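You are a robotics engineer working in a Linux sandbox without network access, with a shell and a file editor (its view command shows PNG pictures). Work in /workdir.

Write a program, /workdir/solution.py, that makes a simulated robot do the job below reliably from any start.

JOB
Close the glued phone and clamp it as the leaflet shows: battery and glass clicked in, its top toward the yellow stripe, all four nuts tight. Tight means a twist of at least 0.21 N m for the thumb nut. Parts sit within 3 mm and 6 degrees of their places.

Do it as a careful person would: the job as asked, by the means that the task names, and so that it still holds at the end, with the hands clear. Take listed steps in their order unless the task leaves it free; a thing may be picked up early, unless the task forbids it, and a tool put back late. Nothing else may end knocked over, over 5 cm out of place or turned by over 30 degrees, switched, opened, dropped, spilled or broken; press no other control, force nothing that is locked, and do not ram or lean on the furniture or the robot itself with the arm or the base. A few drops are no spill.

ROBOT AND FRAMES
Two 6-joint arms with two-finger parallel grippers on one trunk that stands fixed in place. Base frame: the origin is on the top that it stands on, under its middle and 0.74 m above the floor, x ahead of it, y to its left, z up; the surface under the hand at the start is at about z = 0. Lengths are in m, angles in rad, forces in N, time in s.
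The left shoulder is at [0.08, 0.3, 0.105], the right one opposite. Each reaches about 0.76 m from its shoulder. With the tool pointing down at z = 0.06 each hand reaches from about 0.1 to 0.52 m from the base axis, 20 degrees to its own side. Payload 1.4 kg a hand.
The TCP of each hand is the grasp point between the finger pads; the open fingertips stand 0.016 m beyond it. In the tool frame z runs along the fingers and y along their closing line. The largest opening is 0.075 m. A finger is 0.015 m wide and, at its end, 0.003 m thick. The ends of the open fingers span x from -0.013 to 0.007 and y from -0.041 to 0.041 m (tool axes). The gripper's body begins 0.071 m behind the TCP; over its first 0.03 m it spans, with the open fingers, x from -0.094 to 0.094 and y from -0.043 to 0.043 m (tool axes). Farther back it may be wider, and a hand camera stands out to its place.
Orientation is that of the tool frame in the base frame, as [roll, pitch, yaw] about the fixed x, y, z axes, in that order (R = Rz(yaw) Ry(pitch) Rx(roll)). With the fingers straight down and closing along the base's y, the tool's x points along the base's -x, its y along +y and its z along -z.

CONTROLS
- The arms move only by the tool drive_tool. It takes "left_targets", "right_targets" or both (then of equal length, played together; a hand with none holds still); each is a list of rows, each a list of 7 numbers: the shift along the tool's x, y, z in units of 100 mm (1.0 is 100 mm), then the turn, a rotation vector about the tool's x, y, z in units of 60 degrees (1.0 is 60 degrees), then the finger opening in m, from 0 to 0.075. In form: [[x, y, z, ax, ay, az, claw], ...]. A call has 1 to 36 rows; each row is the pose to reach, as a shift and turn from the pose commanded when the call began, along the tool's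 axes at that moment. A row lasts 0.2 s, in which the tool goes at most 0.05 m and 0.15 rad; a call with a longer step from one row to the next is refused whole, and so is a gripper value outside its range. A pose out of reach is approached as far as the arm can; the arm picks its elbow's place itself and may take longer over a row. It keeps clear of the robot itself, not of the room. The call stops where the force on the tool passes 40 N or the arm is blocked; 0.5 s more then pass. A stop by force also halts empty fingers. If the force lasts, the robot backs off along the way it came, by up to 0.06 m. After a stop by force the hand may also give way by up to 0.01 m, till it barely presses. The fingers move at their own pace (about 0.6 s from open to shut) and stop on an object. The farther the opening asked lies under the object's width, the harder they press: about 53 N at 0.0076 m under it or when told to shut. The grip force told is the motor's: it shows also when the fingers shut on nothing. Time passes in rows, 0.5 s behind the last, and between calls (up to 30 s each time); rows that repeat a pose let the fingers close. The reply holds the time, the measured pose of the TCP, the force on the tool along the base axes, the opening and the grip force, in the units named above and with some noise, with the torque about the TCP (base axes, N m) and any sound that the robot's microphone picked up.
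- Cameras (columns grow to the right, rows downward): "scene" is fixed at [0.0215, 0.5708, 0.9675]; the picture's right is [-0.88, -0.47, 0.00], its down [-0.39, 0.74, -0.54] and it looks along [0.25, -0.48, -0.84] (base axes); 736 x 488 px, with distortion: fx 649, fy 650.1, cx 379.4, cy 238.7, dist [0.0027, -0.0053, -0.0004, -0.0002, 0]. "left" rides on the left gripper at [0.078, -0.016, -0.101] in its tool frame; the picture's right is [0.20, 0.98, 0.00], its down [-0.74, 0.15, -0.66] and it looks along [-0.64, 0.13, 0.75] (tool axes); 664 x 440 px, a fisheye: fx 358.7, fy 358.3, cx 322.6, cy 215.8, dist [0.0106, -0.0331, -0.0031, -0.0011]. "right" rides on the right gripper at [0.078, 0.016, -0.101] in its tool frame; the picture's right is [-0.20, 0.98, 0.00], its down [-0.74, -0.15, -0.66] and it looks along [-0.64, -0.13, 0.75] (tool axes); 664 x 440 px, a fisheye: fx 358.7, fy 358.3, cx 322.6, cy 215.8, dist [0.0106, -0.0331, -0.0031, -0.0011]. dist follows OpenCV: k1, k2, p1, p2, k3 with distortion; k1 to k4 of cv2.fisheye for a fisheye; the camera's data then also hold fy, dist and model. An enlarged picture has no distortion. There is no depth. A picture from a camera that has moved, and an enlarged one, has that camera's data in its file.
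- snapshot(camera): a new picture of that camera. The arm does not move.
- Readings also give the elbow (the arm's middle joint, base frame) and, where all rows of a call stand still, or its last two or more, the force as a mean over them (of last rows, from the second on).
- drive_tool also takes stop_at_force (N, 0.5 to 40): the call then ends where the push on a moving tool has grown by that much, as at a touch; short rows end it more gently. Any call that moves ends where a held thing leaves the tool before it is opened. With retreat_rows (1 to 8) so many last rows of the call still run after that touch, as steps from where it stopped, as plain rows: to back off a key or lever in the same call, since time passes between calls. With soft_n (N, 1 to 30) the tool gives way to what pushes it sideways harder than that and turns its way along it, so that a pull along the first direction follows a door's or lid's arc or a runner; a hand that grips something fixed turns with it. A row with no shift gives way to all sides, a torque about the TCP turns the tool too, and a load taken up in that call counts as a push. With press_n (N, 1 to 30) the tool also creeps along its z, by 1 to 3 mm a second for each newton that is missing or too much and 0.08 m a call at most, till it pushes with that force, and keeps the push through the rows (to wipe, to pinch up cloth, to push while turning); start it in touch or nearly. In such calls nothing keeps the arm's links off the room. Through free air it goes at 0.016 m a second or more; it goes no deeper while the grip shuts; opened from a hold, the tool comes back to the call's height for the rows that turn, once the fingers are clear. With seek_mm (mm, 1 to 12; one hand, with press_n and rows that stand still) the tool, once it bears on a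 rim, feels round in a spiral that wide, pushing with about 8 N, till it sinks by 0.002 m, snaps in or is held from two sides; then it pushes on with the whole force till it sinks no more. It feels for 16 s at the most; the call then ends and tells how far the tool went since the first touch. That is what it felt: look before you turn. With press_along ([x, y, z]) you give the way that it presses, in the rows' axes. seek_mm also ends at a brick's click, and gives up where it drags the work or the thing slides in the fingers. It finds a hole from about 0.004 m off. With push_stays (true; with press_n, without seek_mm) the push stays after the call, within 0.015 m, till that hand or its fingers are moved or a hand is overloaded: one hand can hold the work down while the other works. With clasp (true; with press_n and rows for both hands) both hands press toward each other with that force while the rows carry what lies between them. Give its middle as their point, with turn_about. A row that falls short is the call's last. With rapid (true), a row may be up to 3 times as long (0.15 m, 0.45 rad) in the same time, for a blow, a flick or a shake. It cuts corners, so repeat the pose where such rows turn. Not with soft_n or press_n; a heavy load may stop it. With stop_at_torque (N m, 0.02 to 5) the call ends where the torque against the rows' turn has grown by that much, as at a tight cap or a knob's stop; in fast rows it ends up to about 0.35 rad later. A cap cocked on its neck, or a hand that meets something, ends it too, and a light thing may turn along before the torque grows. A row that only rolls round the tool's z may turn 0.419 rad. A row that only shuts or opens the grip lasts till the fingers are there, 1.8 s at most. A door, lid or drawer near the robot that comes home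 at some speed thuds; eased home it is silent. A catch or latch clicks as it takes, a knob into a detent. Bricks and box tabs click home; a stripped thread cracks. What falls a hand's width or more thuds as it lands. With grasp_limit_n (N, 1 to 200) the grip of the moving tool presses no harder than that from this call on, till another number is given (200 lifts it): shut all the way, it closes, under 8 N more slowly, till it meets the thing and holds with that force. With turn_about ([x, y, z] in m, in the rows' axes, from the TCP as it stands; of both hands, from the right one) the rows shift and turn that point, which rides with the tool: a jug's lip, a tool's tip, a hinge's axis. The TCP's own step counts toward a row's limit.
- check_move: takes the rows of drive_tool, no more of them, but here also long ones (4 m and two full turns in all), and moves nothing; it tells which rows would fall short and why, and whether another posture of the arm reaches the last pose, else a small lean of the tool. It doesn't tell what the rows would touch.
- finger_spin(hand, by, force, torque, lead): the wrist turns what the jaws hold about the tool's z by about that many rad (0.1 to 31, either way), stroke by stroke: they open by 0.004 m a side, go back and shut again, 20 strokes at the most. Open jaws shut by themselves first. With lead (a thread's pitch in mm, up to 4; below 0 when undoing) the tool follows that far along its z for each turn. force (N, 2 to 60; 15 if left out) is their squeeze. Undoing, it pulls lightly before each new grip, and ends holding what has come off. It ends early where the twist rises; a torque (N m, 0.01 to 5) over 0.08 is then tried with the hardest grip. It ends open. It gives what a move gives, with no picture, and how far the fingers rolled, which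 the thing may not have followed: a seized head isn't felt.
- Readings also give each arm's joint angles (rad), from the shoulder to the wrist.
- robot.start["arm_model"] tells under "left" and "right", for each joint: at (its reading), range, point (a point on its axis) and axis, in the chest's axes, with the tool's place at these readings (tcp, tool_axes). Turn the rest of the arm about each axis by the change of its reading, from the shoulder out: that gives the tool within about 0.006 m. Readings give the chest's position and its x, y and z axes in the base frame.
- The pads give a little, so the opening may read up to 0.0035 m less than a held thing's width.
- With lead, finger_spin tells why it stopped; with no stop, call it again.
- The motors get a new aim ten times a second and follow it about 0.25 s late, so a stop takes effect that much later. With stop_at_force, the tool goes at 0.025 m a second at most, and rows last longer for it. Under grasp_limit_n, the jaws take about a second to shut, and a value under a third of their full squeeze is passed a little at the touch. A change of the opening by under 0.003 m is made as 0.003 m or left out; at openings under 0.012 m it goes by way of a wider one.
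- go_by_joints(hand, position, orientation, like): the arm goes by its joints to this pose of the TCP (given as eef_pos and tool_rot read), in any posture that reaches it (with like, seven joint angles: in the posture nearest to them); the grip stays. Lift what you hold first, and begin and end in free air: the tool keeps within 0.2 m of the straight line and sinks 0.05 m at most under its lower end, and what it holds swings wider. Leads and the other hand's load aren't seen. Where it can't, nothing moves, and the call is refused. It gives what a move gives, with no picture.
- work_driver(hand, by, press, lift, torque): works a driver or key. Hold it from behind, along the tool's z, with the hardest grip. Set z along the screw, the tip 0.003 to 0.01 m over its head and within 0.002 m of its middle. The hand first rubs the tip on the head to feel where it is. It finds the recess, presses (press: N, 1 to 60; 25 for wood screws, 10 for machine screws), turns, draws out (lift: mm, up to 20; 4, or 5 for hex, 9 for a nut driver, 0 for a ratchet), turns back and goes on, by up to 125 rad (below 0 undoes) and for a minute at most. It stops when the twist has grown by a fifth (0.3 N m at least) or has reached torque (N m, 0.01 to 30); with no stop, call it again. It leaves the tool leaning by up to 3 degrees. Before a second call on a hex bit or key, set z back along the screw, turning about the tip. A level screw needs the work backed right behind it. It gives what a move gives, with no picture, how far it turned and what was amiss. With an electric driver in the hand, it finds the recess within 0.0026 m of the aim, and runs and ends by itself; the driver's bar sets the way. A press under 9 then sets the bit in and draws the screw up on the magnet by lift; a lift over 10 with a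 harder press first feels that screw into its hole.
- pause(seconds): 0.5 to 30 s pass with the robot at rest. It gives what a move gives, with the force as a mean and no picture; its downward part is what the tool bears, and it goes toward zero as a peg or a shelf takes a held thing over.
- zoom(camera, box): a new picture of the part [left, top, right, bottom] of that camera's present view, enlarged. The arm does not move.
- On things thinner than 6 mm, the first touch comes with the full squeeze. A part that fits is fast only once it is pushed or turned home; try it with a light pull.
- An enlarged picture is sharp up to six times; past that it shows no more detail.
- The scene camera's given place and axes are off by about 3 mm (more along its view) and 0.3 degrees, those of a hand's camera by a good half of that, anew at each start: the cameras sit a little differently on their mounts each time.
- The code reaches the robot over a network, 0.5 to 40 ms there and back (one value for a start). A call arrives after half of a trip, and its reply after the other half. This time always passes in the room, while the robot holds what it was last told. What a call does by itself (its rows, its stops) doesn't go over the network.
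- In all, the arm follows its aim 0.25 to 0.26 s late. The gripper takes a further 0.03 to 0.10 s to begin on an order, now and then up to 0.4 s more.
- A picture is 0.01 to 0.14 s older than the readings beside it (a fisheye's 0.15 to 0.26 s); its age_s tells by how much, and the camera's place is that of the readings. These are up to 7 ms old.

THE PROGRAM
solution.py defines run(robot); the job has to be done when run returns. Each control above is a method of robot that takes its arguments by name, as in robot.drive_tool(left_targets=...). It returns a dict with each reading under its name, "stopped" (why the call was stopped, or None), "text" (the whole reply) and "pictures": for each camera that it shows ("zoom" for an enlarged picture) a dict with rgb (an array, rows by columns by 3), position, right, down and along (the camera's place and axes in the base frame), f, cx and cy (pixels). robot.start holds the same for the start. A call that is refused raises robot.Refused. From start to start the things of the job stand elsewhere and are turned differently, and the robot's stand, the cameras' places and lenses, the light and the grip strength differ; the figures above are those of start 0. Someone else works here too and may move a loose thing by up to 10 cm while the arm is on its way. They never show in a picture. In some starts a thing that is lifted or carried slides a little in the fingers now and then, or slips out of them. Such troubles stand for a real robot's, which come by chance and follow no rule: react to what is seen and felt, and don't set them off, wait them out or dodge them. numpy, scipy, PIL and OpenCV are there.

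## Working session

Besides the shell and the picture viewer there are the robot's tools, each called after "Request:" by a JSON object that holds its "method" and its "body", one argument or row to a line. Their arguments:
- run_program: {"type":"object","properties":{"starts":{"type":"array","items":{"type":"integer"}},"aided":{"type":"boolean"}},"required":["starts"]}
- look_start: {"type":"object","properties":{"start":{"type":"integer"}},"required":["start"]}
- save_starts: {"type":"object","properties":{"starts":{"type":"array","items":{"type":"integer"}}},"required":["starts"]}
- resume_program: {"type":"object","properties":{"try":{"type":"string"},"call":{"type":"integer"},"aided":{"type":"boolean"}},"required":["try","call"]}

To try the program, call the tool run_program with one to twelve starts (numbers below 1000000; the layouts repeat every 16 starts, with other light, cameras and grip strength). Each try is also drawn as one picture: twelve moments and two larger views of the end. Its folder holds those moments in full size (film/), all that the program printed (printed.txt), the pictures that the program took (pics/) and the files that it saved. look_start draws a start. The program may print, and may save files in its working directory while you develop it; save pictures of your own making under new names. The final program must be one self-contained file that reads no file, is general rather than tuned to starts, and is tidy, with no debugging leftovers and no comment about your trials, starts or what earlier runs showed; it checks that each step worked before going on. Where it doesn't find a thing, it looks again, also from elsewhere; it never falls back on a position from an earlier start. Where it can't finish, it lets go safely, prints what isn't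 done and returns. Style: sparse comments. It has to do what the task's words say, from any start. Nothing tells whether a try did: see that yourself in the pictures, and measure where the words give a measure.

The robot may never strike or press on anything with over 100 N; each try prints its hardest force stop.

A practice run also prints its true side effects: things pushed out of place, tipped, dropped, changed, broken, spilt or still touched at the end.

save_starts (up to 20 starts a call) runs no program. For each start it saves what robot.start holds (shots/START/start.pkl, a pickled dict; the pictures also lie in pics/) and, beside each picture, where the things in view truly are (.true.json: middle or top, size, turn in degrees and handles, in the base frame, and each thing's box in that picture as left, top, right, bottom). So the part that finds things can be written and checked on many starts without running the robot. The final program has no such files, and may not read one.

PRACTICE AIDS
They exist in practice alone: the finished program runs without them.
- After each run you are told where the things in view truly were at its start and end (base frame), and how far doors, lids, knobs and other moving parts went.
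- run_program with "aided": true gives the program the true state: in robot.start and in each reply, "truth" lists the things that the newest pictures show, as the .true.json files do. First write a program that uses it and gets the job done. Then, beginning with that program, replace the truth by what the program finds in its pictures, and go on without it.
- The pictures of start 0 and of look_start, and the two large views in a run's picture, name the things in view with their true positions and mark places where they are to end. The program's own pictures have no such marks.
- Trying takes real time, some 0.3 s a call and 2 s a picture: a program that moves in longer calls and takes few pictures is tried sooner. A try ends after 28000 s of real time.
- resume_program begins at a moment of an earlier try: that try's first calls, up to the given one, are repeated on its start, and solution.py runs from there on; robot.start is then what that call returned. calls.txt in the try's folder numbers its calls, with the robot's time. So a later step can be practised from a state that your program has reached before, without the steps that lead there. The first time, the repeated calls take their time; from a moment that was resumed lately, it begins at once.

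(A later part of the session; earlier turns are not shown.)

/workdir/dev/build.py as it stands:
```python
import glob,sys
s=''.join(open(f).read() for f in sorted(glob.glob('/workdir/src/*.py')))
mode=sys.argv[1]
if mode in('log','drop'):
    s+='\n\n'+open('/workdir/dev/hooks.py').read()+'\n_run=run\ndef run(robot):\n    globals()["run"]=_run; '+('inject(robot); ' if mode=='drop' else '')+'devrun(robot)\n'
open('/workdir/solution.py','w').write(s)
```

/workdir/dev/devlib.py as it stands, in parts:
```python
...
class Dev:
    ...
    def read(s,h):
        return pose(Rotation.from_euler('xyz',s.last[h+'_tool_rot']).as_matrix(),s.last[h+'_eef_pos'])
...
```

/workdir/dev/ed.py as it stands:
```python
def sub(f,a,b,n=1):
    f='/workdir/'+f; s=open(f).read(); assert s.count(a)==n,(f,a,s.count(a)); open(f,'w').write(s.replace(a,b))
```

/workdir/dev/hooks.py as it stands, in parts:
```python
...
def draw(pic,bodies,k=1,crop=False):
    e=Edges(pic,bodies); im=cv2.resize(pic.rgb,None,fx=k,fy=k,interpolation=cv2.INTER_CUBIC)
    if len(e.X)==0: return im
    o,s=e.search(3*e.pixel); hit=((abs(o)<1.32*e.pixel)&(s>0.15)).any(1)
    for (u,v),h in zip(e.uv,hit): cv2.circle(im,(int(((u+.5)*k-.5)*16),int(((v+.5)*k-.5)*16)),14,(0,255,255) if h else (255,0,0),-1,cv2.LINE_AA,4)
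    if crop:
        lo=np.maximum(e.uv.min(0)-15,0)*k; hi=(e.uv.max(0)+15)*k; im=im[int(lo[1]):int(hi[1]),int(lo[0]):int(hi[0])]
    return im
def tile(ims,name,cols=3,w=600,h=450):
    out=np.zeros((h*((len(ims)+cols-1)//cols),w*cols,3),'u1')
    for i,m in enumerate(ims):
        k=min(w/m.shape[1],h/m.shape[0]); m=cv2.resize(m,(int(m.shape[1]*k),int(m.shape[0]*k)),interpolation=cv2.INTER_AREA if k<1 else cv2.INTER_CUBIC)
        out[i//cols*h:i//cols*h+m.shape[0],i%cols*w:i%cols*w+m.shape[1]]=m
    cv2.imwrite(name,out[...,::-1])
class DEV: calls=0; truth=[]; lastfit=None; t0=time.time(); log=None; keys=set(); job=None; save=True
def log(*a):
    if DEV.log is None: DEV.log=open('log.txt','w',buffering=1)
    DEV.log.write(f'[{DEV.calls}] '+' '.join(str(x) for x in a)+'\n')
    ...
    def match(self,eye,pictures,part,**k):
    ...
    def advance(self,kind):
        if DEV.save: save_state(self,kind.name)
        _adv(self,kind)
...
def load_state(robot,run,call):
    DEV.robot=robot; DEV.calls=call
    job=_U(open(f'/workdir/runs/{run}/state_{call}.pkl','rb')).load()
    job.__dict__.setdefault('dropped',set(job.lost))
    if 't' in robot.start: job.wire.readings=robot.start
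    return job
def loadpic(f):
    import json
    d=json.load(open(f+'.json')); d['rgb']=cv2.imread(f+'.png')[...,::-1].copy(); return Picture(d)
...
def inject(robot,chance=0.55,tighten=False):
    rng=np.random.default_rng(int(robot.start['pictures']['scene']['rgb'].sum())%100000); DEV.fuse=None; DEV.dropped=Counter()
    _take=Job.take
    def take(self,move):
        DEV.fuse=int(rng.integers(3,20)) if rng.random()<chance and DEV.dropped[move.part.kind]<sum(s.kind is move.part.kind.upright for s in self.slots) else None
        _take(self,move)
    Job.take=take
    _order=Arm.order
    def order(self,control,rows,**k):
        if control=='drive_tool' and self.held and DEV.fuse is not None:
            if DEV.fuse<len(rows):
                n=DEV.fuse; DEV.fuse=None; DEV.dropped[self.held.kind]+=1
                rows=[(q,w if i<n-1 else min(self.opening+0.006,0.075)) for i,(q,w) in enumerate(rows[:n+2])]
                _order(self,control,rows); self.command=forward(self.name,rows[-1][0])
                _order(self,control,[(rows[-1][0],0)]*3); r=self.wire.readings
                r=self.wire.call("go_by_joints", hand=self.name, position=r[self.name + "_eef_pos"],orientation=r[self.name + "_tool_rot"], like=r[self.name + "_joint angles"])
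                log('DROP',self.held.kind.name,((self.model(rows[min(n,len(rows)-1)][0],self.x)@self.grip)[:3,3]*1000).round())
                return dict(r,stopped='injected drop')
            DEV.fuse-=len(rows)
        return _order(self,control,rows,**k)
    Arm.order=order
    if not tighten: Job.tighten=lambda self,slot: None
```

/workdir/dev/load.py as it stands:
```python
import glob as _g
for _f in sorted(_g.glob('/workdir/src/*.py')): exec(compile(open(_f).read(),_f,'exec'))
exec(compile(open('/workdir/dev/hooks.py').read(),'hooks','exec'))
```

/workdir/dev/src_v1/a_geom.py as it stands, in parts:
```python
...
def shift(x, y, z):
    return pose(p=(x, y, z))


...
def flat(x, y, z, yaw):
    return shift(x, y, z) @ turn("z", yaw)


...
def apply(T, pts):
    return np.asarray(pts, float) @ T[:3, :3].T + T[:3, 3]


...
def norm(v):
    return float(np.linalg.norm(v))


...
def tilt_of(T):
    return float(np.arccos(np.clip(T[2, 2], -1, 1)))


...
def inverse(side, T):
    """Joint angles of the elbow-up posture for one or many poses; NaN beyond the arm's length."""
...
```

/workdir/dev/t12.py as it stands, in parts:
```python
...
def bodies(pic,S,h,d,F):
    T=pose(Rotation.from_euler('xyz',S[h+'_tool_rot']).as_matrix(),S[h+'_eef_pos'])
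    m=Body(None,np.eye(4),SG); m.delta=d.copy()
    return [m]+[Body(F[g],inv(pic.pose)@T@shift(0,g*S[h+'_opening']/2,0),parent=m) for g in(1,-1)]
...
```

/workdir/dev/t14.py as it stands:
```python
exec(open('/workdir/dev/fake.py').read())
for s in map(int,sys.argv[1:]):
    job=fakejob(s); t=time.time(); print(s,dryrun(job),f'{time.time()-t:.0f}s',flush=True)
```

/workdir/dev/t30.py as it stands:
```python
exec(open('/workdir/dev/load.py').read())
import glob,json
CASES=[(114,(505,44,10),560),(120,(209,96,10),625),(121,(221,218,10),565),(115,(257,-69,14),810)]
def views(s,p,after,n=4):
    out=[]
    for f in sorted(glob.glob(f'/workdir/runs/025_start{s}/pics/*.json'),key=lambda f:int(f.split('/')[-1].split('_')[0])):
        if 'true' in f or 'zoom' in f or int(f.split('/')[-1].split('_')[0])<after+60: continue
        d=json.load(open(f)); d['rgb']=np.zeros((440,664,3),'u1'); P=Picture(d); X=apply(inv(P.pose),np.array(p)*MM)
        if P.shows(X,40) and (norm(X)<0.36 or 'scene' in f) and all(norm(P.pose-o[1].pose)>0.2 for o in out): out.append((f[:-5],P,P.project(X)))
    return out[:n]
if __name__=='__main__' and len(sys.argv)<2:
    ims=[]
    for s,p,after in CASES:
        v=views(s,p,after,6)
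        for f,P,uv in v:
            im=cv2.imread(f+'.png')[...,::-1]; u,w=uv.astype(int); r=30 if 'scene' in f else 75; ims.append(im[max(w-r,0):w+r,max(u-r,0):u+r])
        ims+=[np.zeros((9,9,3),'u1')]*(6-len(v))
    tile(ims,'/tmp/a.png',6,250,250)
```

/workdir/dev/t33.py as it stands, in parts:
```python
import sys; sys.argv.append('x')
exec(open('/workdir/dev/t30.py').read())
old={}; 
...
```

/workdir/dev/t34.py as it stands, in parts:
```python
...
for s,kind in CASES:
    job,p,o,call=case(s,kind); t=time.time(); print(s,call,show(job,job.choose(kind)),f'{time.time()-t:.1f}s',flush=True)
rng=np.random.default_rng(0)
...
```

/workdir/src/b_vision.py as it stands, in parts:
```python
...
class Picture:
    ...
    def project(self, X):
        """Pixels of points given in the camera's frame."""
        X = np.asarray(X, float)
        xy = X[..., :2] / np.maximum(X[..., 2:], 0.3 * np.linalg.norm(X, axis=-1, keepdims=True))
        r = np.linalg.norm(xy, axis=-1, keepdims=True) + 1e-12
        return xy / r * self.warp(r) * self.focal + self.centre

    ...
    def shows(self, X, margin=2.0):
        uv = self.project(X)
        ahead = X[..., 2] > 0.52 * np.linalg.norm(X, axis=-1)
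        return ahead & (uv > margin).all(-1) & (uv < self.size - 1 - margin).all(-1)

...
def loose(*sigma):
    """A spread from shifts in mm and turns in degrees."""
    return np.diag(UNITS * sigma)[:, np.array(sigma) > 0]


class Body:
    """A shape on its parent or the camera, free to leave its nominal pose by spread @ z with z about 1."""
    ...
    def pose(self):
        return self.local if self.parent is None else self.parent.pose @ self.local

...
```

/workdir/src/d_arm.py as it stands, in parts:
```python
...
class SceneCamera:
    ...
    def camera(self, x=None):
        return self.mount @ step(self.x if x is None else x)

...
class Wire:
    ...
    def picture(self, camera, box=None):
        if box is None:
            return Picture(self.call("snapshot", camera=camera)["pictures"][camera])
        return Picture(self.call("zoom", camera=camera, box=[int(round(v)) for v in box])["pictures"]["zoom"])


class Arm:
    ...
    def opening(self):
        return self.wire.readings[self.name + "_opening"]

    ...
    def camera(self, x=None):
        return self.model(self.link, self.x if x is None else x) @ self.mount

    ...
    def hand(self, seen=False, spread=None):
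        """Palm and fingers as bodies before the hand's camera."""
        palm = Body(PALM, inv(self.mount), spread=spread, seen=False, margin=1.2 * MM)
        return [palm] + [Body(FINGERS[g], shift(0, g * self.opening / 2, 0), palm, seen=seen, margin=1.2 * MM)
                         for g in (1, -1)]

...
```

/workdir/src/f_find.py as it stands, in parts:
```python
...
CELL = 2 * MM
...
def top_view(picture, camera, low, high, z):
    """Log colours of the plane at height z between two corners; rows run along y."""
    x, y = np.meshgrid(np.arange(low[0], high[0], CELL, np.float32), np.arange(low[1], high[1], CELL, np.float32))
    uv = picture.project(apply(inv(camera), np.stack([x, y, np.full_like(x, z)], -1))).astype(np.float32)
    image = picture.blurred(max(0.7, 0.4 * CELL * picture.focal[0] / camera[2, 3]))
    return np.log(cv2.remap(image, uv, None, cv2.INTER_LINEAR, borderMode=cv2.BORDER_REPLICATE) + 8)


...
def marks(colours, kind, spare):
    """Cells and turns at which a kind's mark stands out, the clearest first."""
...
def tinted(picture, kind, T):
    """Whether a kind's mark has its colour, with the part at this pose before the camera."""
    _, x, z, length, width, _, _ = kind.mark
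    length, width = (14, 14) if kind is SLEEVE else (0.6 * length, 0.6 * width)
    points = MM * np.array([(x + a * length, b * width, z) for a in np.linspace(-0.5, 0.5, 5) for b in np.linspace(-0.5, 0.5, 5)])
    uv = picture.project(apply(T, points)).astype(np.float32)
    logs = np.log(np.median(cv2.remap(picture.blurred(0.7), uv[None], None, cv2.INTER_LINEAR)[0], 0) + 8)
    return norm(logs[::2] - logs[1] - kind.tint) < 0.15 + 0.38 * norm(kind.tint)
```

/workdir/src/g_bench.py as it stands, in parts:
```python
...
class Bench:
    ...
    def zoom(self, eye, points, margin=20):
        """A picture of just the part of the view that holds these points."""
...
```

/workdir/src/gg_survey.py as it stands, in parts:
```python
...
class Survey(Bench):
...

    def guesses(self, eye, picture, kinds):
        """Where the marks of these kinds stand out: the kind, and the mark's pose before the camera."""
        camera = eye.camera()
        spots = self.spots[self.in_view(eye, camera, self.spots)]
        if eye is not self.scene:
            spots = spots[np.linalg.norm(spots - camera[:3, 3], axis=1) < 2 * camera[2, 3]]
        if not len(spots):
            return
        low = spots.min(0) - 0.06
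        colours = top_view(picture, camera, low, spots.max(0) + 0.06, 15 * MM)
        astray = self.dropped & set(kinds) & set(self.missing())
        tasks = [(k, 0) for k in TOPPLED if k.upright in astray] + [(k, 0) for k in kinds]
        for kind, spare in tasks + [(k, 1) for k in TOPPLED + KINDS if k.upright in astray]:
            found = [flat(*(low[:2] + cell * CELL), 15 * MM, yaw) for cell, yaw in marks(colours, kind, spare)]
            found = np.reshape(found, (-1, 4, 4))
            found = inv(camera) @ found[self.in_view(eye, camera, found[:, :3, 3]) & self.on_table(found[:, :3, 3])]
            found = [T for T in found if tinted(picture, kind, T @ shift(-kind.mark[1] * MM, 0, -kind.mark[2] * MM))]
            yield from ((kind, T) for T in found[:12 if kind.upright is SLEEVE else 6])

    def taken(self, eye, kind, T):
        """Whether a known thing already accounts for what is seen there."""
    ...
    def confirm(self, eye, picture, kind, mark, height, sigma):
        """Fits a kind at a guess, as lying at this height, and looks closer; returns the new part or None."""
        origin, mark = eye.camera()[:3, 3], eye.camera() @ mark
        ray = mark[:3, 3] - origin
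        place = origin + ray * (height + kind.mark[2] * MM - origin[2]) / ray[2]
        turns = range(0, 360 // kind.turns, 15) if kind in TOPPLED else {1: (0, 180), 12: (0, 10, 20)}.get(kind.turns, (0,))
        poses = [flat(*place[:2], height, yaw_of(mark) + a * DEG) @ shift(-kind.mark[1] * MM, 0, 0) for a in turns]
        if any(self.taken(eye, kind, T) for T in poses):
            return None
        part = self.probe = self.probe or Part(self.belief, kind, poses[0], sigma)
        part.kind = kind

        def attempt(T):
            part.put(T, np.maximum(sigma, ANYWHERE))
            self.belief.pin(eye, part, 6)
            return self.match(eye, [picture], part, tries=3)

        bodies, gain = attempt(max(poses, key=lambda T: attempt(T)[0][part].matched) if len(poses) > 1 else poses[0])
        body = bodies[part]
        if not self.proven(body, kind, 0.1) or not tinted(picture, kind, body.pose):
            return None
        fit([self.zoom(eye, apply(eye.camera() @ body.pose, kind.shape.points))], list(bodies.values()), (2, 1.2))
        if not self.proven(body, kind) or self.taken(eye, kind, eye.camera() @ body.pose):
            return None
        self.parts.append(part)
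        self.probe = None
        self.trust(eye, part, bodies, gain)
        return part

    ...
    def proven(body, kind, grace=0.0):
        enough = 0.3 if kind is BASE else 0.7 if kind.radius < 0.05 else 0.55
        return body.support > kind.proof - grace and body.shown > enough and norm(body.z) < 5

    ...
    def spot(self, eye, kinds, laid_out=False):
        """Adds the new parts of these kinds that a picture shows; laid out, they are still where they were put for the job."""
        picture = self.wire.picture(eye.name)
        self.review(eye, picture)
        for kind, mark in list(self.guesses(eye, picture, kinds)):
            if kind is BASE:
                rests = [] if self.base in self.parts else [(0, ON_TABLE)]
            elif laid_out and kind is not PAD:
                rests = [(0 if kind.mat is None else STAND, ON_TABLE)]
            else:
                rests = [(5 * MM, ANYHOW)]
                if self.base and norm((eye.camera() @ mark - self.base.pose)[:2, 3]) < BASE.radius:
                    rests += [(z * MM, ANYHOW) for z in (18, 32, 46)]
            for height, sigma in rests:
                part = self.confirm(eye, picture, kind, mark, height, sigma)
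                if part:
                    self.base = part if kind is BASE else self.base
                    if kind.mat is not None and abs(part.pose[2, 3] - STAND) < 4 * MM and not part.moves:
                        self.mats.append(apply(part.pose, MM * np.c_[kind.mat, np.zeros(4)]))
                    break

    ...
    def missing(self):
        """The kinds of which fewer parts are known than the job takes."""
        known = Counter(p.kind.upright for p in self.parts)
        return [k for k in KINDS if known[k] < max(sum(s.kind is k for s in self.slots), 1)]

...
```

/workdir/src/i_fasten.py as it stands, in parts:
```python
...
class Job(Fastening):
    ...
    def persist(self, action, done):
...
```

```bash
cd /workdir; grep -v "obs attempt\|obs review" runs/028_start121/log.txt | cut -c1-165 | head -70; tail -3 runs/028_start121/log.txt | cut -c1-200
```

```text
[558] STATE sleeve
[558] TRAVEL left [215. 259. 150.] 0.075
[560] NEWKEYS {'t': 584.5, 'left_eef_pos': [0.2968, 0.311, 0.4508], 'left_tool_rot': [3.103, 1.332, -3.136], 'left_wrist_force': [-0.4, -0.5, 0.1], 'left_wrist_torqu
[563] NEWKEYS {'left_mean force': [0.09, 0.36, 0.63], 'right_mean force': [1.3, -0.39, 0.89]}
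[567]  = confirm toppled sleeve@[230. 217.   1.]/85/1 | left  toppled sleeve
[576] TRAVEL left [251. 190. 170.] 0.075
[583]  = confirm sleeve@[177. -55.   0.]/0/0 | left  sleeve
[585] TAKE <toppled sleeve left tilt 30 w 20 cost 5.8 at [230. 217.   1.] -> table [240. 220.]>
[585] TRAVEL left [231. 225.  56.] 0.075 [231. 225.  21.]
[591]  obs look left toppled sleeve OK sup 0.95 sh 1.00 n 94 z 1.2 [ 0.1 -0.3  0.3 -0.1  0.  -0.1] fits 1 0.0s
[593]  obs look left toppled sleeve OK sup 0.97 sh 1.00 n 93 z 1.0 [ 0.3 -0.9  0.2 -0.1 -0.  -0.2] fits 1 0.0s
[593]  settle 0 [ 0.5  0.6 -0.5  0.3  0.  -0.4] -> [ 0.5  0.6 -0.5  0.3  0.  -0.4]
[595]  obs look left toppled sleeve OK sup 0.93 sh 1.00 n 86 z 0.9 [-0.3  0.4  0.2 -0.2  0.1  0.1] fits 1 0.0s
[595]  settle 0 [-0.2 -1.  -0.5 -0.3 -0.4 -0. ] -> [-0.2 -1.  -0.5 -0.3 -0.4 -0. ]
[597] SET_DOWN left [240. 220.  13.]
[597] TRAVEL left [232. 206.  59.]
[610]  obs look left toppled sleeve FAIL sup 0.12 sh 1.00 n 12 z 0.6 [ 1.1 -2.2  0.  -0.   0.   2.6] fits 10 0.1s
[612]  obs look left toppled sleeve FAIL sup 0.17 sh 1.00 n 17 z 1.0 [-5.4 -3.5 -0.  -0.  -0.1  2.8] fits 12 0.1s
[612] FORGET toppled sleeve@[240. 222.   0.]/59/0
[612] STATE sleeve
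[612] TRAVEL left [215. 259. 150.] 0.075
[617]  = confirm sleeve@[233. 207.   1.]/0/0 | left  sleeve
[618] TAKE <sleeve right tilt 0 w 20 cost 0.0 at [178. -55.   1.] -> slot 8>
[618] TRAVEL right [178. -55.  67.] 0.075 [178. -55.  32.]
[625]  obs look right sleeve OK sup 0.97 sh 1.00 n 87 z 1.2 [0.3 0.3 0.1 0.2 0.1 0.2] fits 1 0.0s
[627]  obs look right sleeve OK sup 0.98 sh 1.00 n 89 z 1.1 [-0.5  0.4 -0.1  0.1  0.   0.1] fits 1 0.0s
[627]  settle 0 [-1.  -0.3  0.3  0.2 -0.   0.2] -> [-1.  -0.3  0.3  0.2 -0.   0.2]
[629]  obs look right sleeve OK sup 0.98 sh 1.00 n 91 z 0.4 [-0.1 -0.2  0.   0.  -0.   0.1] fits 1 0.0s
[630]  settle 1 [-1.  -0.6 -1.7  0.1  0.1  0.1] -> [ 0.5  0.9  0.9  0.5 -0.4 -0.2]
[632] INSERT right slot8:sleeve [0. 0. 0.]
[632] TRAVEL right [ 469. -240.  104.]
[637]  obs look right base OK sup 0.93 sh 0.46 n 241 z 1.1 [ 0.  -0.5 -0.7  0.   0.1 -0.1] held 0.83 [-0.5  0.1  0.4  0.   0.  -0. ] fits 8 0.6s
[640]  obs look right base OK sup 0.91 sh 0.36 n 181 z 2.3 [-0.3 -0.6  0.5 -0.1  0.  -0.1] held 0.88 [ 0.1 -0.  -0.  -0.   0.1  0. ] fits 3 0.3s
[643]  settle 3 [ 0.  -0.5  2.3 -0.3 -0.   0.1] -> [-0.2 -0.1  0.2 -0.3  0.3  1.1]
[645]  obs look right base OK sup 0.91 sh 0.37 n 185 z 1.4 [ 0.1  0.   0.7 -0.1 -0.1 -0. ] held 0.85 [ 0. -0. -0.  0.  0.  0.] fits 3 0.2s
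[645]  settle 0 [-0.2 -0.   1.  -0.4  0.2  1.1] -> [-0.2 -0.   1.  -0.4  0.2  1.1]
[649]  obs look right base OK sup 0.81 sh 0.28 n 132 z 1.6 [-0.1  0.5 -1.   0.1  0.2  0. ] held 0.82 [-0.1  0.   0.2 -0.1 -0.1 -0. ] fits 3 0.3s
[649]  = offset [ 0.9  -0.24  6.34  0.12 -0.17 -0.09] | right slot8:sleeve [0. 0. 0.]
[652] STATE sleeve
[654]  obs look right base OK sup 0.92 sh 0.35 n 191 z 1.0 [ 0.1 -0.4  0.4  0.  -0.  -0.1] x 0.88 fits 8 0.7s
[654]  = see_seat [ 0.44 -0.62  0.01  0.03 -0.02  0.  ] | right slot8:sleeve [1.  1.  0.3 0.2 0.2 1. ]
[654] STATE sleeve
[654] TAKE <sleeve right tilt 25 w 20 cost 1.9 at [233. 207.   1.] -> slot 7>
[654] TRAVEL right [230. 201.  66.] 0.075 [230. 201.  33.]
[660]  obs look right sleeve OK sup 1.00 sh 1.00 n 100 z 1.7 [-0.1  0.5  0.3  0.3  0.   0.3] fits 1 0.0s
[662]  obs look right sleeve OK sup 0.99 sh 1.00 n 100 z 1.9 [ 1.  -0.1 -0.   0.1 -0.1 -0.2] fits 1 0.0s
[667]  settle 5 [ 1.7 -0.5  3.1  0.7 -0.3 -0.3] -> [ 0.9 -1.   2.1  0.1 -0.  -0.1]
[669]  obs look right sleeve OK sup 0.99 sh 1.00 n 100 z 1.3 [-0.5  1.2  0.7  0.2 -0.   0.1] fits 1 0.0s
[669]  settle 0 [-1.   0.1 -1.   0.1  0.   0.1] -> [-1.   0.1 -1.   0.1  0.   0.1]
[671] INSERT right slot7:sleeve [0. 0. 0.]
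[671] TRAVEL right [ 460. -137.  107.]
[676]  obs look right base OK sup 0.89 sh 0.28 n 153 z 2.4 [ 2.9  1.2  1.4  0.3 -0.5  0.1] held 0.95 [-0.2  0.  -0.4  0.3 -0.  -0.2] fits 8 0.5s
[679]  obs look right base OK sup 0.96 sh 0.27 n 163 z 1.5 [-1.1 -0.3 -0.6  0.   0.2  0. ] held 0.94 [ 0.1  0.  -0.1  0.  -0.   0. ] fits 1 0.1s
[680]  settle 1 [-0.8  1.2 -0.  -0.   0.1  0.2] -> [ 0.3  0.  -0.  -0.4 -0.3  0.7]
[682]  obs look right base OK sup 0.95 sh 0.27 n 159 z 2.0 [-0.4  0.2 -0.2  0.   0.   0.1] held 0.93 [ 0.  0. -0. -0.  0.  0.] fits 1 0.1s
[682]  settle 0 [-0.1  0.3 -0.2 -0.3 -0.3  0.8] -> [-0.1  0.3 -0.2 -0.3 -0.3  0.8]
[686]  obs look right base OK sup 0.95 sh 0.28 n 160 z 2.2 [ 0.4  1.2 -0.8  0.1 -0.   0.2] held 0.94 [ 0.  0. -0. -0. -0.  0.] fits 1 0.1s
[688]  settle 2 [ 1.6  1.7 -1.9  0.2 -0.4  0.2] -> [-0.1  0.3  0.  -0.   0.1 -1.8]
[690]  obs look right base OK sup 0.95 sh 0.28 n 161 z 2.2 [-0.7  0.6  0.3  0.2  0.1 -0. ] held 0.94 [ 0.  0. -0. -0.  0.  0.] fits 1 0.1s
[691]  settle 1 [-0.6  0.7  0.4  0.1  0.2 -1.8] -> [ 0.1 -0.2  0.2 -0.1 -0.2 -1.2]
[693]  obs look right base OK sup 0.97 sh 0.28 n 163 z 4.0 [ 0.6 -1.3 -0.  -0.1 -0.1 -0. ] held 0.93 [ 0.  0. -0.  0. -0. -0.] fits 1 0.1s
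[694]  settle 1 [ 0.6 -1.1  0.1 -0.3 -0.2 -1.2] -> [-0.   0.1  0.3  0.1 -0.  -1.4]
[696]  obs look right base OK sup 0.95 sh 0.27 n 160 z 3.2 [-0.5  1.   0.1  0.3  0.1 -0. ] held 0.93 [-0. -0.  0.  0. -0. -0.] fits 1 0.1s
[696]  settle 0 [-0.4  0.7  0.5  0.2  0.1 -1.4] -> [-0.4  0.7  0.5  0.2  0.1 -1.4]
[700]  obs look right base OK sup 0.88 sh 0.22 n 121 z 2.4 [ 0.9  0.2 -1.2  0.1 -0.1  0. ] held 0.85 [-0.  -0.   0.  -0.  -0.1  0. ] fits 3 0.3s
[700]  = offset [-0.2   0.63  6.66  0.06  0.   -0.07] | right slot7:sleeve [0. 0. 0.]
[703] STATE sleeve
[705]  obs look right base OK sup 0.92 sh 0.27 n 158 z 2.7 [ 2.4  0.6  2.1  0.2 -0.6  0. ] x 0.91 fits 1 0.1s
[705]  = see_seat [-0.21  0.56 -0.01 -0.01 -0.02 -0.  ] | right slot7:sleeve [1.  1.  0.3 0.2 0.2 1. ]
[705] The phone is closed and clamped.
[705] The phone is closed and clamped.
[705] RETIRE
[705] END t 765.8 real 1048 cpu 63
```

View /workdir/runs/028_start121/film.png

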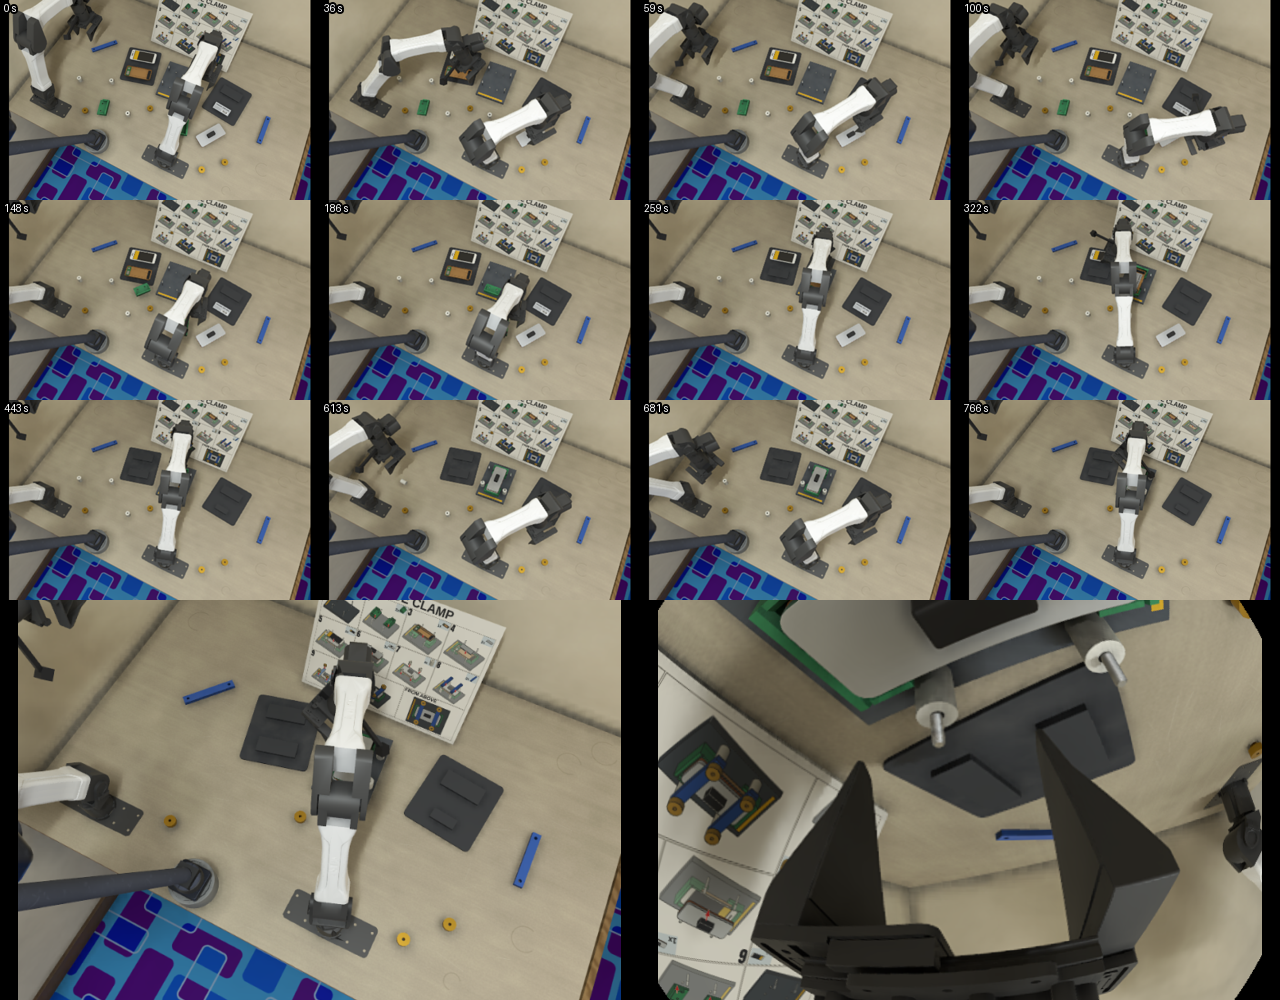

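```bash
cd /workdir && cat > dev/t35.py <<'E'
import sys; sys.argv.append('x')
exec(open('/workdir/dev/t30.py').read())
class R: start={}
CS=[(114,617,SLEEVE,(505,44,10)),(120,612,SLEEVE,(209,96,10)),(121,558,SLEEVE,(221,218,10)),(115,822,NUT,(257,-69,14)),(122,309,CRADLE,None)]
for s,call,kind,p in CS:
    run=f'025_start{s}'; n=0; seen=[]
    for f in sorted(glob.glob(f'/workdir/runs/{run}/pics/*.json'),key=lambda f:int(f.split('/')[-1].split('_')[0])):
        name=f.split('_')[-1][:-5]
        if name not in('left','right') or int(f.split('/')[-1].split('_')[0])<call+(0 if s==122 else 60): continue
        if not seen: job0=load_state(R(),run,call); P=job0.base.pose[:3,3]+[0,0,.03] if p is None else np.array(p)*MM
        d=json.load(open(f)); d['rgb']=np.zeros((440,664,3),'u1'); pic=Picture(d); X=apply(inv(pic.pose),P)
        if any(norm(pic.pose-o)<0.1 for o in seen): continue
        seen.append(pic.pose)
        if not(pic.shows(X,30) and norm(X)<.3 and pic.pose[2,3]>.17): continue
        job=load_state(R(),run,call); arm=job.arms[name=='right']; pic=loadpic(f[:-5]); job.dropped={kind}
        j=json.load(open(f'/workdir/runs/{run}/pics/000_{name}.json')) if 0 else None
        arm.link=inverse(name,pic.pose@inv(arm.mount)); arm.held=None; job.wire.readings[name+'_opening']=.075
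        job.wire.picture=lambda c,box=None: pic; job.wire.pause=lambda:None; job.look=lambda *a,**k: True
        known=set(job.parts); t=time.time(); job.spot(arm,[kind])
        print(s,f.split('/')[-1],f'd {norm(X):.2f}',[(q.kind.name,TOPPLED.index(q.kind) if q.kind in TOPPLED else '',(q.pose[:3,3]/MM).round().tolist(),round(tilt_of(q.pose)/DEG)) for q in job.parts if q not in known],f'{time.time()-t:.1f}s',flush=True)
        n+=1
        if n>=7: break
E
python3 dev/t35.py
```

```text
120 871_left.json d 0.28 [] 2.1s
120 875_left.json d 0.27 [] 2.1s
120 879_left.json d 0.27 [('sleeve', '', [154.0, -24.0, 20.0], 1)] 2.3s
120 973_left.json d 0.28 [] 2.4s
120 1189_left.json d 0.27 [] 0.4s
121 672_left.json d 0.27 [('toppled sleeve', 0, [230.0, 214.0, -0.0], 5)] 21.9s
121 676_left.json d 0.27 [('toppled sleeve', 0, [230.0, 215.0, 1.0], 3), ('toppled sleeve', 0, [387.0, -213.0, 45.0], 4)] 19.6s
115 1022_right.json d 0.29 [('toppled nut', 1, [246.0, -68.0, 1.0], 6), ('toppled nut', 1, [369.0, 78.0, 38.0], 9)] 19.2s
115 1080_right.json d 0.28 [('toppled nut', 1, [252.0, -66.0, -1.0], 5), ('nut', '', [374.0, 69.0, 45.0], 5)] 21.9s
122 350_left.json d 0.30 [] 2.8s
122 354_left.json d 0.25 [] 4.0s
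122 384_left.json d 0.25 [] 4.7s
122 388_left.json d 0.26 [] 2.1s
122 392_left.json d 0.24 [] 2.5s
122 467_left.json d 0.25 [] 2.5s
122 503_left.json d 0.28 [] 3.2s
```

```bash
cd /workdir && cat > dev/t36.py <<'E'
import sys; sys.argv.append('x')
exec(open('/workdir/dev/t30.py').read())
ims=[]
for f,kind,p in [('025_start120/pics/875_left',TOPPLED[0],(209,96,10)),('025_start120/pics/879_left',TOPPLED[0],(209,96,10)),('025_start120/pics/973_left',TOPPLED[0],(209,96,10)),('025_start122/pics/354_left',CRADLE,None),('025_start122/pics/384_left',CRADLE,None),('025_start122/pics/392_left',CRADLE,None)]:
    pic=loadpic('/workdir/runs/'+f); c=pic.pose[:3,3]; low=c-.25; col=top_view(pic,pic.pose,low,c+.25,.015); im=pic.rgb.copy()
    for spare in (0,1):
        for cell,yaw in marks(col,kind,spare)[:20]:
            T=inv(pic.pose)@flat(*(low[:2]+cell*CELL),.015,yaw); ok=tinted(pic,kind,T@shift(0,0,-kind.mark[2]*MM))
            cv2.circle(im,tuple(pic.project(T[:3,3]).astype(int)),4+4*spare,(0,255,0) if ok else (255,0,0),1)
    ims.append(im)
tile(ims,'/tmp/a.png',3,664,440)
E
python3 dev/t36.py
```

```text
(no output)
```

View /tmp/a.png

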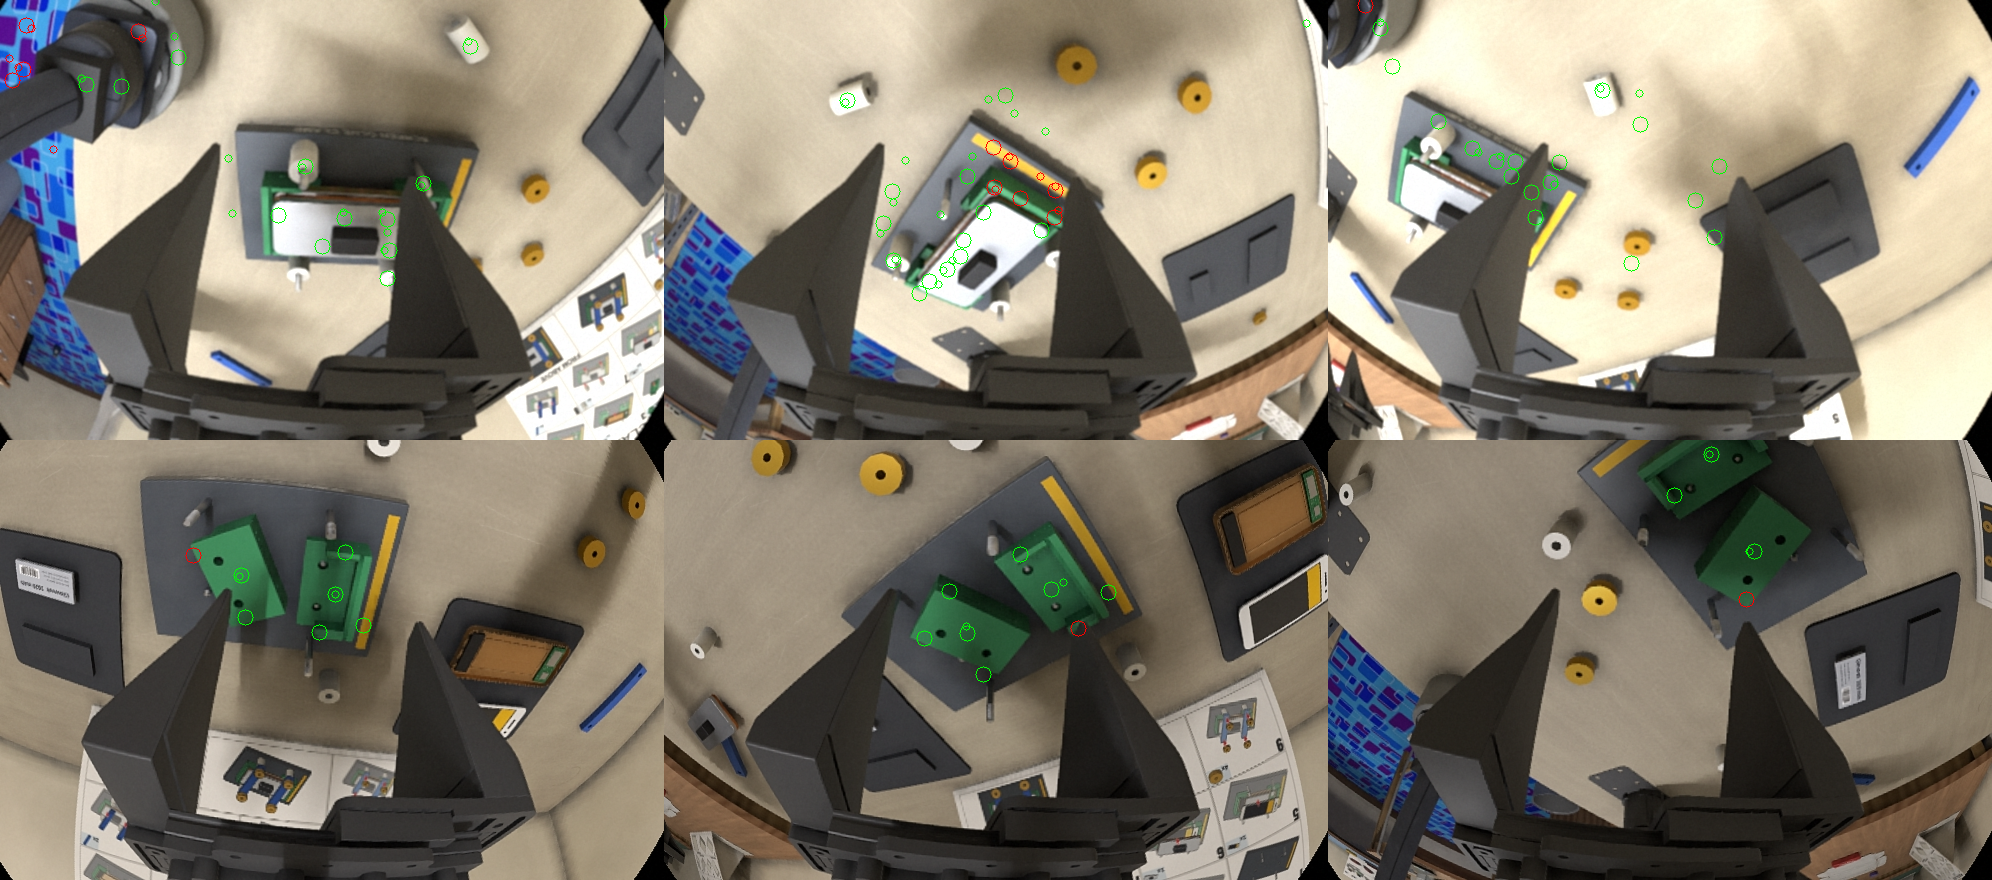

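```bash
cd /workdir && cp dev/src_v1/f_find.py src/f_find.py && cat > /tmp/e.py <<'E'
exec(open('dev/ed.py').read())
f='src/gg_survey.py'
sub(f,'''        astray = self.dropped & set(kinds) & set(self.missing())
        tasks = [(k, 0) for k in TOPPLED if k.upright in astray] + [(k, 0) for k in kinds]
        for kind, spare in tasks + [(k, 1) for k in TOPPLED + KINDS if k.upright in astray]:
            found = [flat(*(low[:2] + cell * CELL), 15 * MM, yaw) for cell, yaw in marks(colours, kind, spare)]
            found = np.reshape(found, (-1, 4, 4))
''','''        for kind in kinds + [form for kind in kinds for form in self.other_forms(kind)]:
            found = np.array([flat(*(low[:2] + cell * CELL), 15 * MM, yaw) for cell, yaw in marks(colours, kind)]).reshape(-1, 4, 4)
''')
sub(f,'''    def guesses(self, eye, picture, kinds):''','''    def other_forms(self, kind):
        """The other ways in which a part of this kind may lie, as long as one that was dropped is missing."""
        astray = kind.upright in self.dropped and kind.upright in self.missing()
        return [form for form in KINDS + TOPPLED if astray and form.upright is kind.upright and form is not kind]

    def mistaken(self, eye, picture, kind, body):
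        """Whether the thing that this body was fitted to matches better as lying another way."""
        middle = apply(eye.camera() @ body.pose, kind.height / 2 * UP)
        for form in self.other_forms(kind):
            for yaw in range(0, 360 // form.turns, 15):
                T = inv(eye.camera()) @ flat(*(middle - form.height / 2 * UP), yaw * DEG)
                rival = Body(form.shape, T, spread=loose(3, 3, 3, 3, 3, 8))
                fit([picture], [rival], (8, 4, 2, 1.2))
                if rival.support > body.support:
                    return True
        return False

    def guesses(self, eye, picture, kinds):''')
sub(f,'''        def attempt(T):
''','''        def attempt(T, tries=3 if len(poses) < 4 else 1):
''')
sub(f,"return self.match(eye, [picture], part, tries=3)","return self.match(eye, [picture], part, tries=tries)")
sub(f,"if len(poses) > 1 else poses[0])","if len(poses) > 1 else poses[0], 3)")
sub(f,'''        fit([self.zoom(eye, apply(eye.camera() @ body.pose, kind.shape.points))], list(bodies.values()), (2, 1.2))
        if not self.proven(body, kind) or self.taken(eye, kind, eye.camera() @ body.pose):
''','''        close = self.zoom(eye, apply(eye.camera() @ body.pose, kind.shape.points))
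        fit([close], list(bodies.values()), (2, 1.2))
        if not self.proven(body, kind) or self.taken(eye, kind, eye.camera() @ body.pose) or self.mistaken(eye, close, kind, body):
''')
sub(f,'''        for kind, mark in list(self.guesses(eye, picture, kinds)):
            if kind is BASE:
''','''        for kind, mark in list(self.guesses(eye, picture, kinds)):
            if kind in TOPPLED and not self.other_forms(kind):
                continue
            if kind is BASE:
''')
f='dev/t35.py'
sub(f,"    run=f'025_start{s}'; n=0; seen=[]","    run=f'025_start{s}'; n=0; seen=[]; call=max(int(f.split('_')[-1][:-4]) for f in glob.glob(f'/workdir/runs/{run}/state_*'))\n    if s==122: continue")
sub(f,"<call+(0 if s==122 else 60)","<call")
sub(f,"job.dropped={kind}","job.dropped={kind}; job.parts=[q for q in job.parts if q.slot or q.kind is not kind]")
sub(f,"norm(X)<.3 ","norm(X)<.36 ")
sub(f,"n>=7","n>=9")
E
python3 /tmp/e.py; python3 dev/t35.py
```

```text
120 2567_left.json d 0.28 [('toppled sleeve', 0, [200.0, -30.0, 47.0], 4)] 2.7s
121 672_left.json d 0.27 [('toppled sleeve', 0, [230.0, 214.0, -0.0], 5)] 1.1s
121 676_left.json d 0.27 [('toppled sleeve', 0, [229.0, 215.0, 1.0], 3)] 0.6s
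121 680_left.json d 0.31 [('toppled sleeve', 0, [230.0, 216.0, 0.0], 1)] 0.6s
121 697_left.json d 0.32 [('toppled sleeve', 0, [231.0, 218.0, 2.0], 1)] 0.8s
121 739_left.json d 0.30 [('toppled sleeve', 0, [232.0, 217.0, 2.0], 1)] 0.5s
121 795_left.json d 0.33 [('toppled sleeve', 0, [233.0, 215.0, 2.0], 2)] 0.3s
121 828_left.json d 0.35 [('toppled sleeve', 0, [232.0, 217.0, 1.0], 1)] 0.5s
115 1236_left.json d 0.36 [] 4.1s
115 1297_right.json d 0.28 [('toppled nut', 1, [250.0, -66.0, -1.0], 4)] 1.1s
```

```bash
cd /workdir && sed -i 's/int(f.split(.\/.)\[-1\].split(._.)\[0\])<call/int(f.split("\/")[-1].split("_")[0])<{114:640,120:660,121:9999,115:860}[s]/; s/n>=9/n>=12/' dev/t35.py && python3 dev/t35.py; python3 - <<'E'
import cv2
a=cv2.imread('/workdir/runs/025_start120/pics/2567_left.png'); cv2.imwrite('/tmp/a.png',a)
E
```

```text
120 667_left.json d 0.23 [('sleeve', '', [213.0, -194.0, 2.0], 2)] 1.2s
120 844_left.json d 0.32 [('toppled sleeve', 0, [211.0, 106.0, 6.0], 6)] 2.5s
120 871_left.json d 0.28 [('toppled sleeve', 0, [203.0, 102.0, 3.0], 0)] 2.9s
120 875_left.json d 0.27 [('toppled sleeve', 0, [207.0, 103.0, 2.0], 1)] 3.7s
120 879_left.json d 0.27 [('toppled sleeve', 0, [210.0, 104.0, 3.0], 3)] 3.6s
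120 969_left.json d 0.31 [('toppled sleeve', 0, [208.0, 107.0, 5.0], 9)] 3.5s
120 973_left.json d 0.28 [('toppled sleeve', 0, [201.0, -41.0, 36.0], 5)] 2.8s
120 1064_left.json d 0.35 [('toppled sleeve', 0, [210.0, 108.0, 6.0], 2)] 1.7s
120 1148_left.json d 0.31 [('toppled sleeve', 0, [208.0, 102.0, 1.0], 2)] 3.6s
120 1189_left.json d 0.27 [('toppled sleeve', 0, [210.0, 102.0, 2.0], 1)] 0.5s
120 1420_right.json d 0.31 [('toppled sleeve', 0, [209.0, 105.0, 4.0], 2)] 1.2s
115 956_right.json d 0.34 [('nut', '', [276.0, -330.0, -0.0], 1)] 1.0s
115 1022_right.json d 0.29 [('toppled nut', 1, [248.0, -68.0, 1.0], 6)] 1.1s
115 1080_right.json d 0.28 [('toppled nut', 1, [250.0, -66.0, -1.0], 4)] 1.2s
115 1100_left.json d 0.36 [] 2.4s
```

View /tmp/a.png

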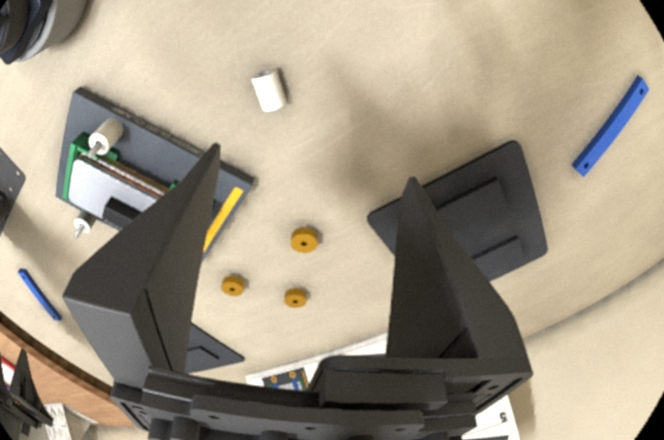

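```bash
cd /workdir && cat > /tmp/e.py <<'E'
exec(open('dev/ed.py').read())
f='src/f_find.py'
sub(f,'''    return norm(logs[::2]''','''    if kind in TOPPLED and kind.upright is SLEEVE and logs[1] < np.log(0.65 * np.median(picture.rgb[..., 1]) + 8):
        return False
    return norm(logs[::2]''')
f='dev/hooks.py'
sub(f,"rng.integers(3,20)","rng.integers(3,17)")
sub(f,"rng.random()<chance and","rng.random()<(0.7 if move.part.kind in (SLEEVE,NUT,GLASS,BATTERY,BAR) else 0.3) and")
sub(f,"    if not tighten: Job.tighten=lambda self,slot: None","""    if not tighten: Job.tighten=lambda self,slot: None
    def complete(self):
        for k,slot in enumerate(self.slots):
            try: self.persist(lambda: self.advance(slot.kind), lambda: sum(s.done for s in self.slots) > k)
            except Stuck:
                log('GIVEUP',slot.kind.name)
                if slot.kind in (CRADLE,PHONE,NUT): raise
                for s in self.slots:
                    if s.kind is slot.kind: s.done=True
    Job.complete=complete""")
E
python3 /tmp/e.py; python3 dev/t35.py | head -12; timeout 500 python3 dev/t14.py 0 1 2 3 | tail -12 | cut -c1-220; python3 dev/build.py drop
```

```text
120 667_left.json d 0.23 [('sleeve', '', [213.0, -194.0, 2.0], 2)] 1.3s
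120 844_left.json d 0.32 [('toppled sleeve', 0, [211.0, 106.0, 6.0], 6)] 2.8s
120 871_left.json d 0.28 [('toppled sleeve', 0, [203.0, 102.0, 3.0], 0)] 3.1s
120 875_left.json d 0.27 [('toppled sleeve', 0, [207.0, 103.0, 2.0], 1)] 3.4s
120 879_left.json d 0.27 [('toppled sleeve', 0, [210.0, 104.0, 3.0], 3)] 3.3s
120 969_left.json d 0.31 [('toppled sleeve', 0, [208.0, 107.0, 5.0], 9)] 3.3s
120 973_left.json d 0.28 [('toppled sleeve', 0, [201.0, -41.0, 36.0], 5)] 2.5s
120 1064_left.json d 0.35 [('toppled sleeve', 0, [210.0, 108.0, 6.0], 2)] 1.5s
120 1148_left.json d 0.31 [('toppled sleeve', 0, [208.0, 102.0, 1.0], 2)] 3.5s
120 1189_left.json d 0.27 [('toppled sleeve', 0, [210.0, 102.0, 2.0], 1)] 0.5s
120 1420_right.json d 0.31 [('toppled sleeve', 0, [209.0, 105.0, 4.0], 2)] 1.2s
115 956_right.json d 0.34 [('nut', '', [276.0, -330.0, -0.0], 1)] 1.0s
0 barl25/2.9 nutl0/0.0[225@-5] nutr0/0.0[230@0] nutl10/0.3[205@-5] nutr15/0.8[144@-35] 4s
1 >cral0/4.2 >phor5/4.4 >glal0/3.5 slel30/2.8 >barl0/4.2 nutr0/0.0[234@-5] nutr0/0.0[244@-5] nutr0/0.1[230@0] nutr0/2.3[214@-5] 6s
2 phor35/4.3 >glal0/3.5 slel30/2.8 sler-20/4.1 ?sleeve >barl0/4.6 nutr0/0.0[230@-5] nutr5/0.1[230@-5] nutl25/1.9[210@-5] >nutr-25/5.7 nutr25/1.9[115@-35] 6s
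3 cral20/1.8 barl15/2.0 nutl0/0.0[225@0] nutr5/0.1[234@0] nutl10/0.4[155@-10] nutr15/1.0[140@-29] 4s
Traceback (most recent call last):
  File "/workdir/dev/t35.py", line 21, in <module>
    print(s,f.split('/')[-1],f'd {norm(X):.2f}',[(q.kind.name,TOPPLED.index(q.kind) if q.kind in TOPPLED else '',(q.pose[:3,3]/MM).round().tolist(),round(tilt_of(q.pose)/DEG)) for q in job.parts if q not in known],f'{time.time()-t:.1f}s',flush=True)
    ~~~~~^^^^^^^^^^^^^^^^^^^^^^^^^^^^^^^^^^^^^^^^^^^^^^^^^^^^^^^^^^^^^^^^^^^^^^^^^^^^^^^^^^^^^^^^^^^^^^^^^^^^^^^^^^^^^^^^^^^^^^^^^^^^^^^^^^^^^^^^^^^^^^^^^^^^^^^^^^^^^^^^^^^^^^^^^^^^^^^^^^^^^^^^^^^^^^^^^^^^^^^^^^^^^^^^^^^^^^^^^^^^^^^^^^^^^^^^^^^^^^^^
BrokenPipeError: [Errno 32] Broken pipe
Exception ignored on flushing sys.stdout:
BrokenPipeError: [Errno 32] Broken pipe
```

```bash
cd /workdir && grep -n "'?" dev/t14.py | cut -c1-200; cat >> dev/t35.py <<'E'
E
cat > dev/t37.py <<'E'
exec(open('/workdir/dev/load.py').read())
import glob
class R: start={}
run='025_start120'; call=max(int(f.split('_')[-1][:-4]) for f in glob.glob(f'/workdir/runs/{run}/state_*')); ims=[]
for n in (973,2567):
    job=load_state(R(),run,call); arm=job.arms[0]; pic=loadpic(f'/workdir/runs/{run}/pics/{n}_left'); job.dropped={SLEEVE}; job.parts=[q for q in job.parts if q.slot or q.kind is not SLEEVE]
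    arm.link=inverse('left',pic.pose@inv(arm.mount)); job.wire.picture=lambda c,box=None: pic; job.wire.pause=lambda:None; job.look=lambda *a,**k: True
    known=set(job.parts); job.spot(arm,[SLEEVE])
    for q in set(job.parts)-known:
        b=Body(q.kind.shape,inv(arm.camera())@q.pose); print(q.pose[:3,3]); ims.append(draw(pic,[b]+arm.hand(),3)[150:750,150:950])
tile(ims,'/tmp/a.png',2,800,600)
E
python3 dev/t37.py
```

```text
[0.21 0.1  0.01]
[ 0.2  -0.03  0.05]
```

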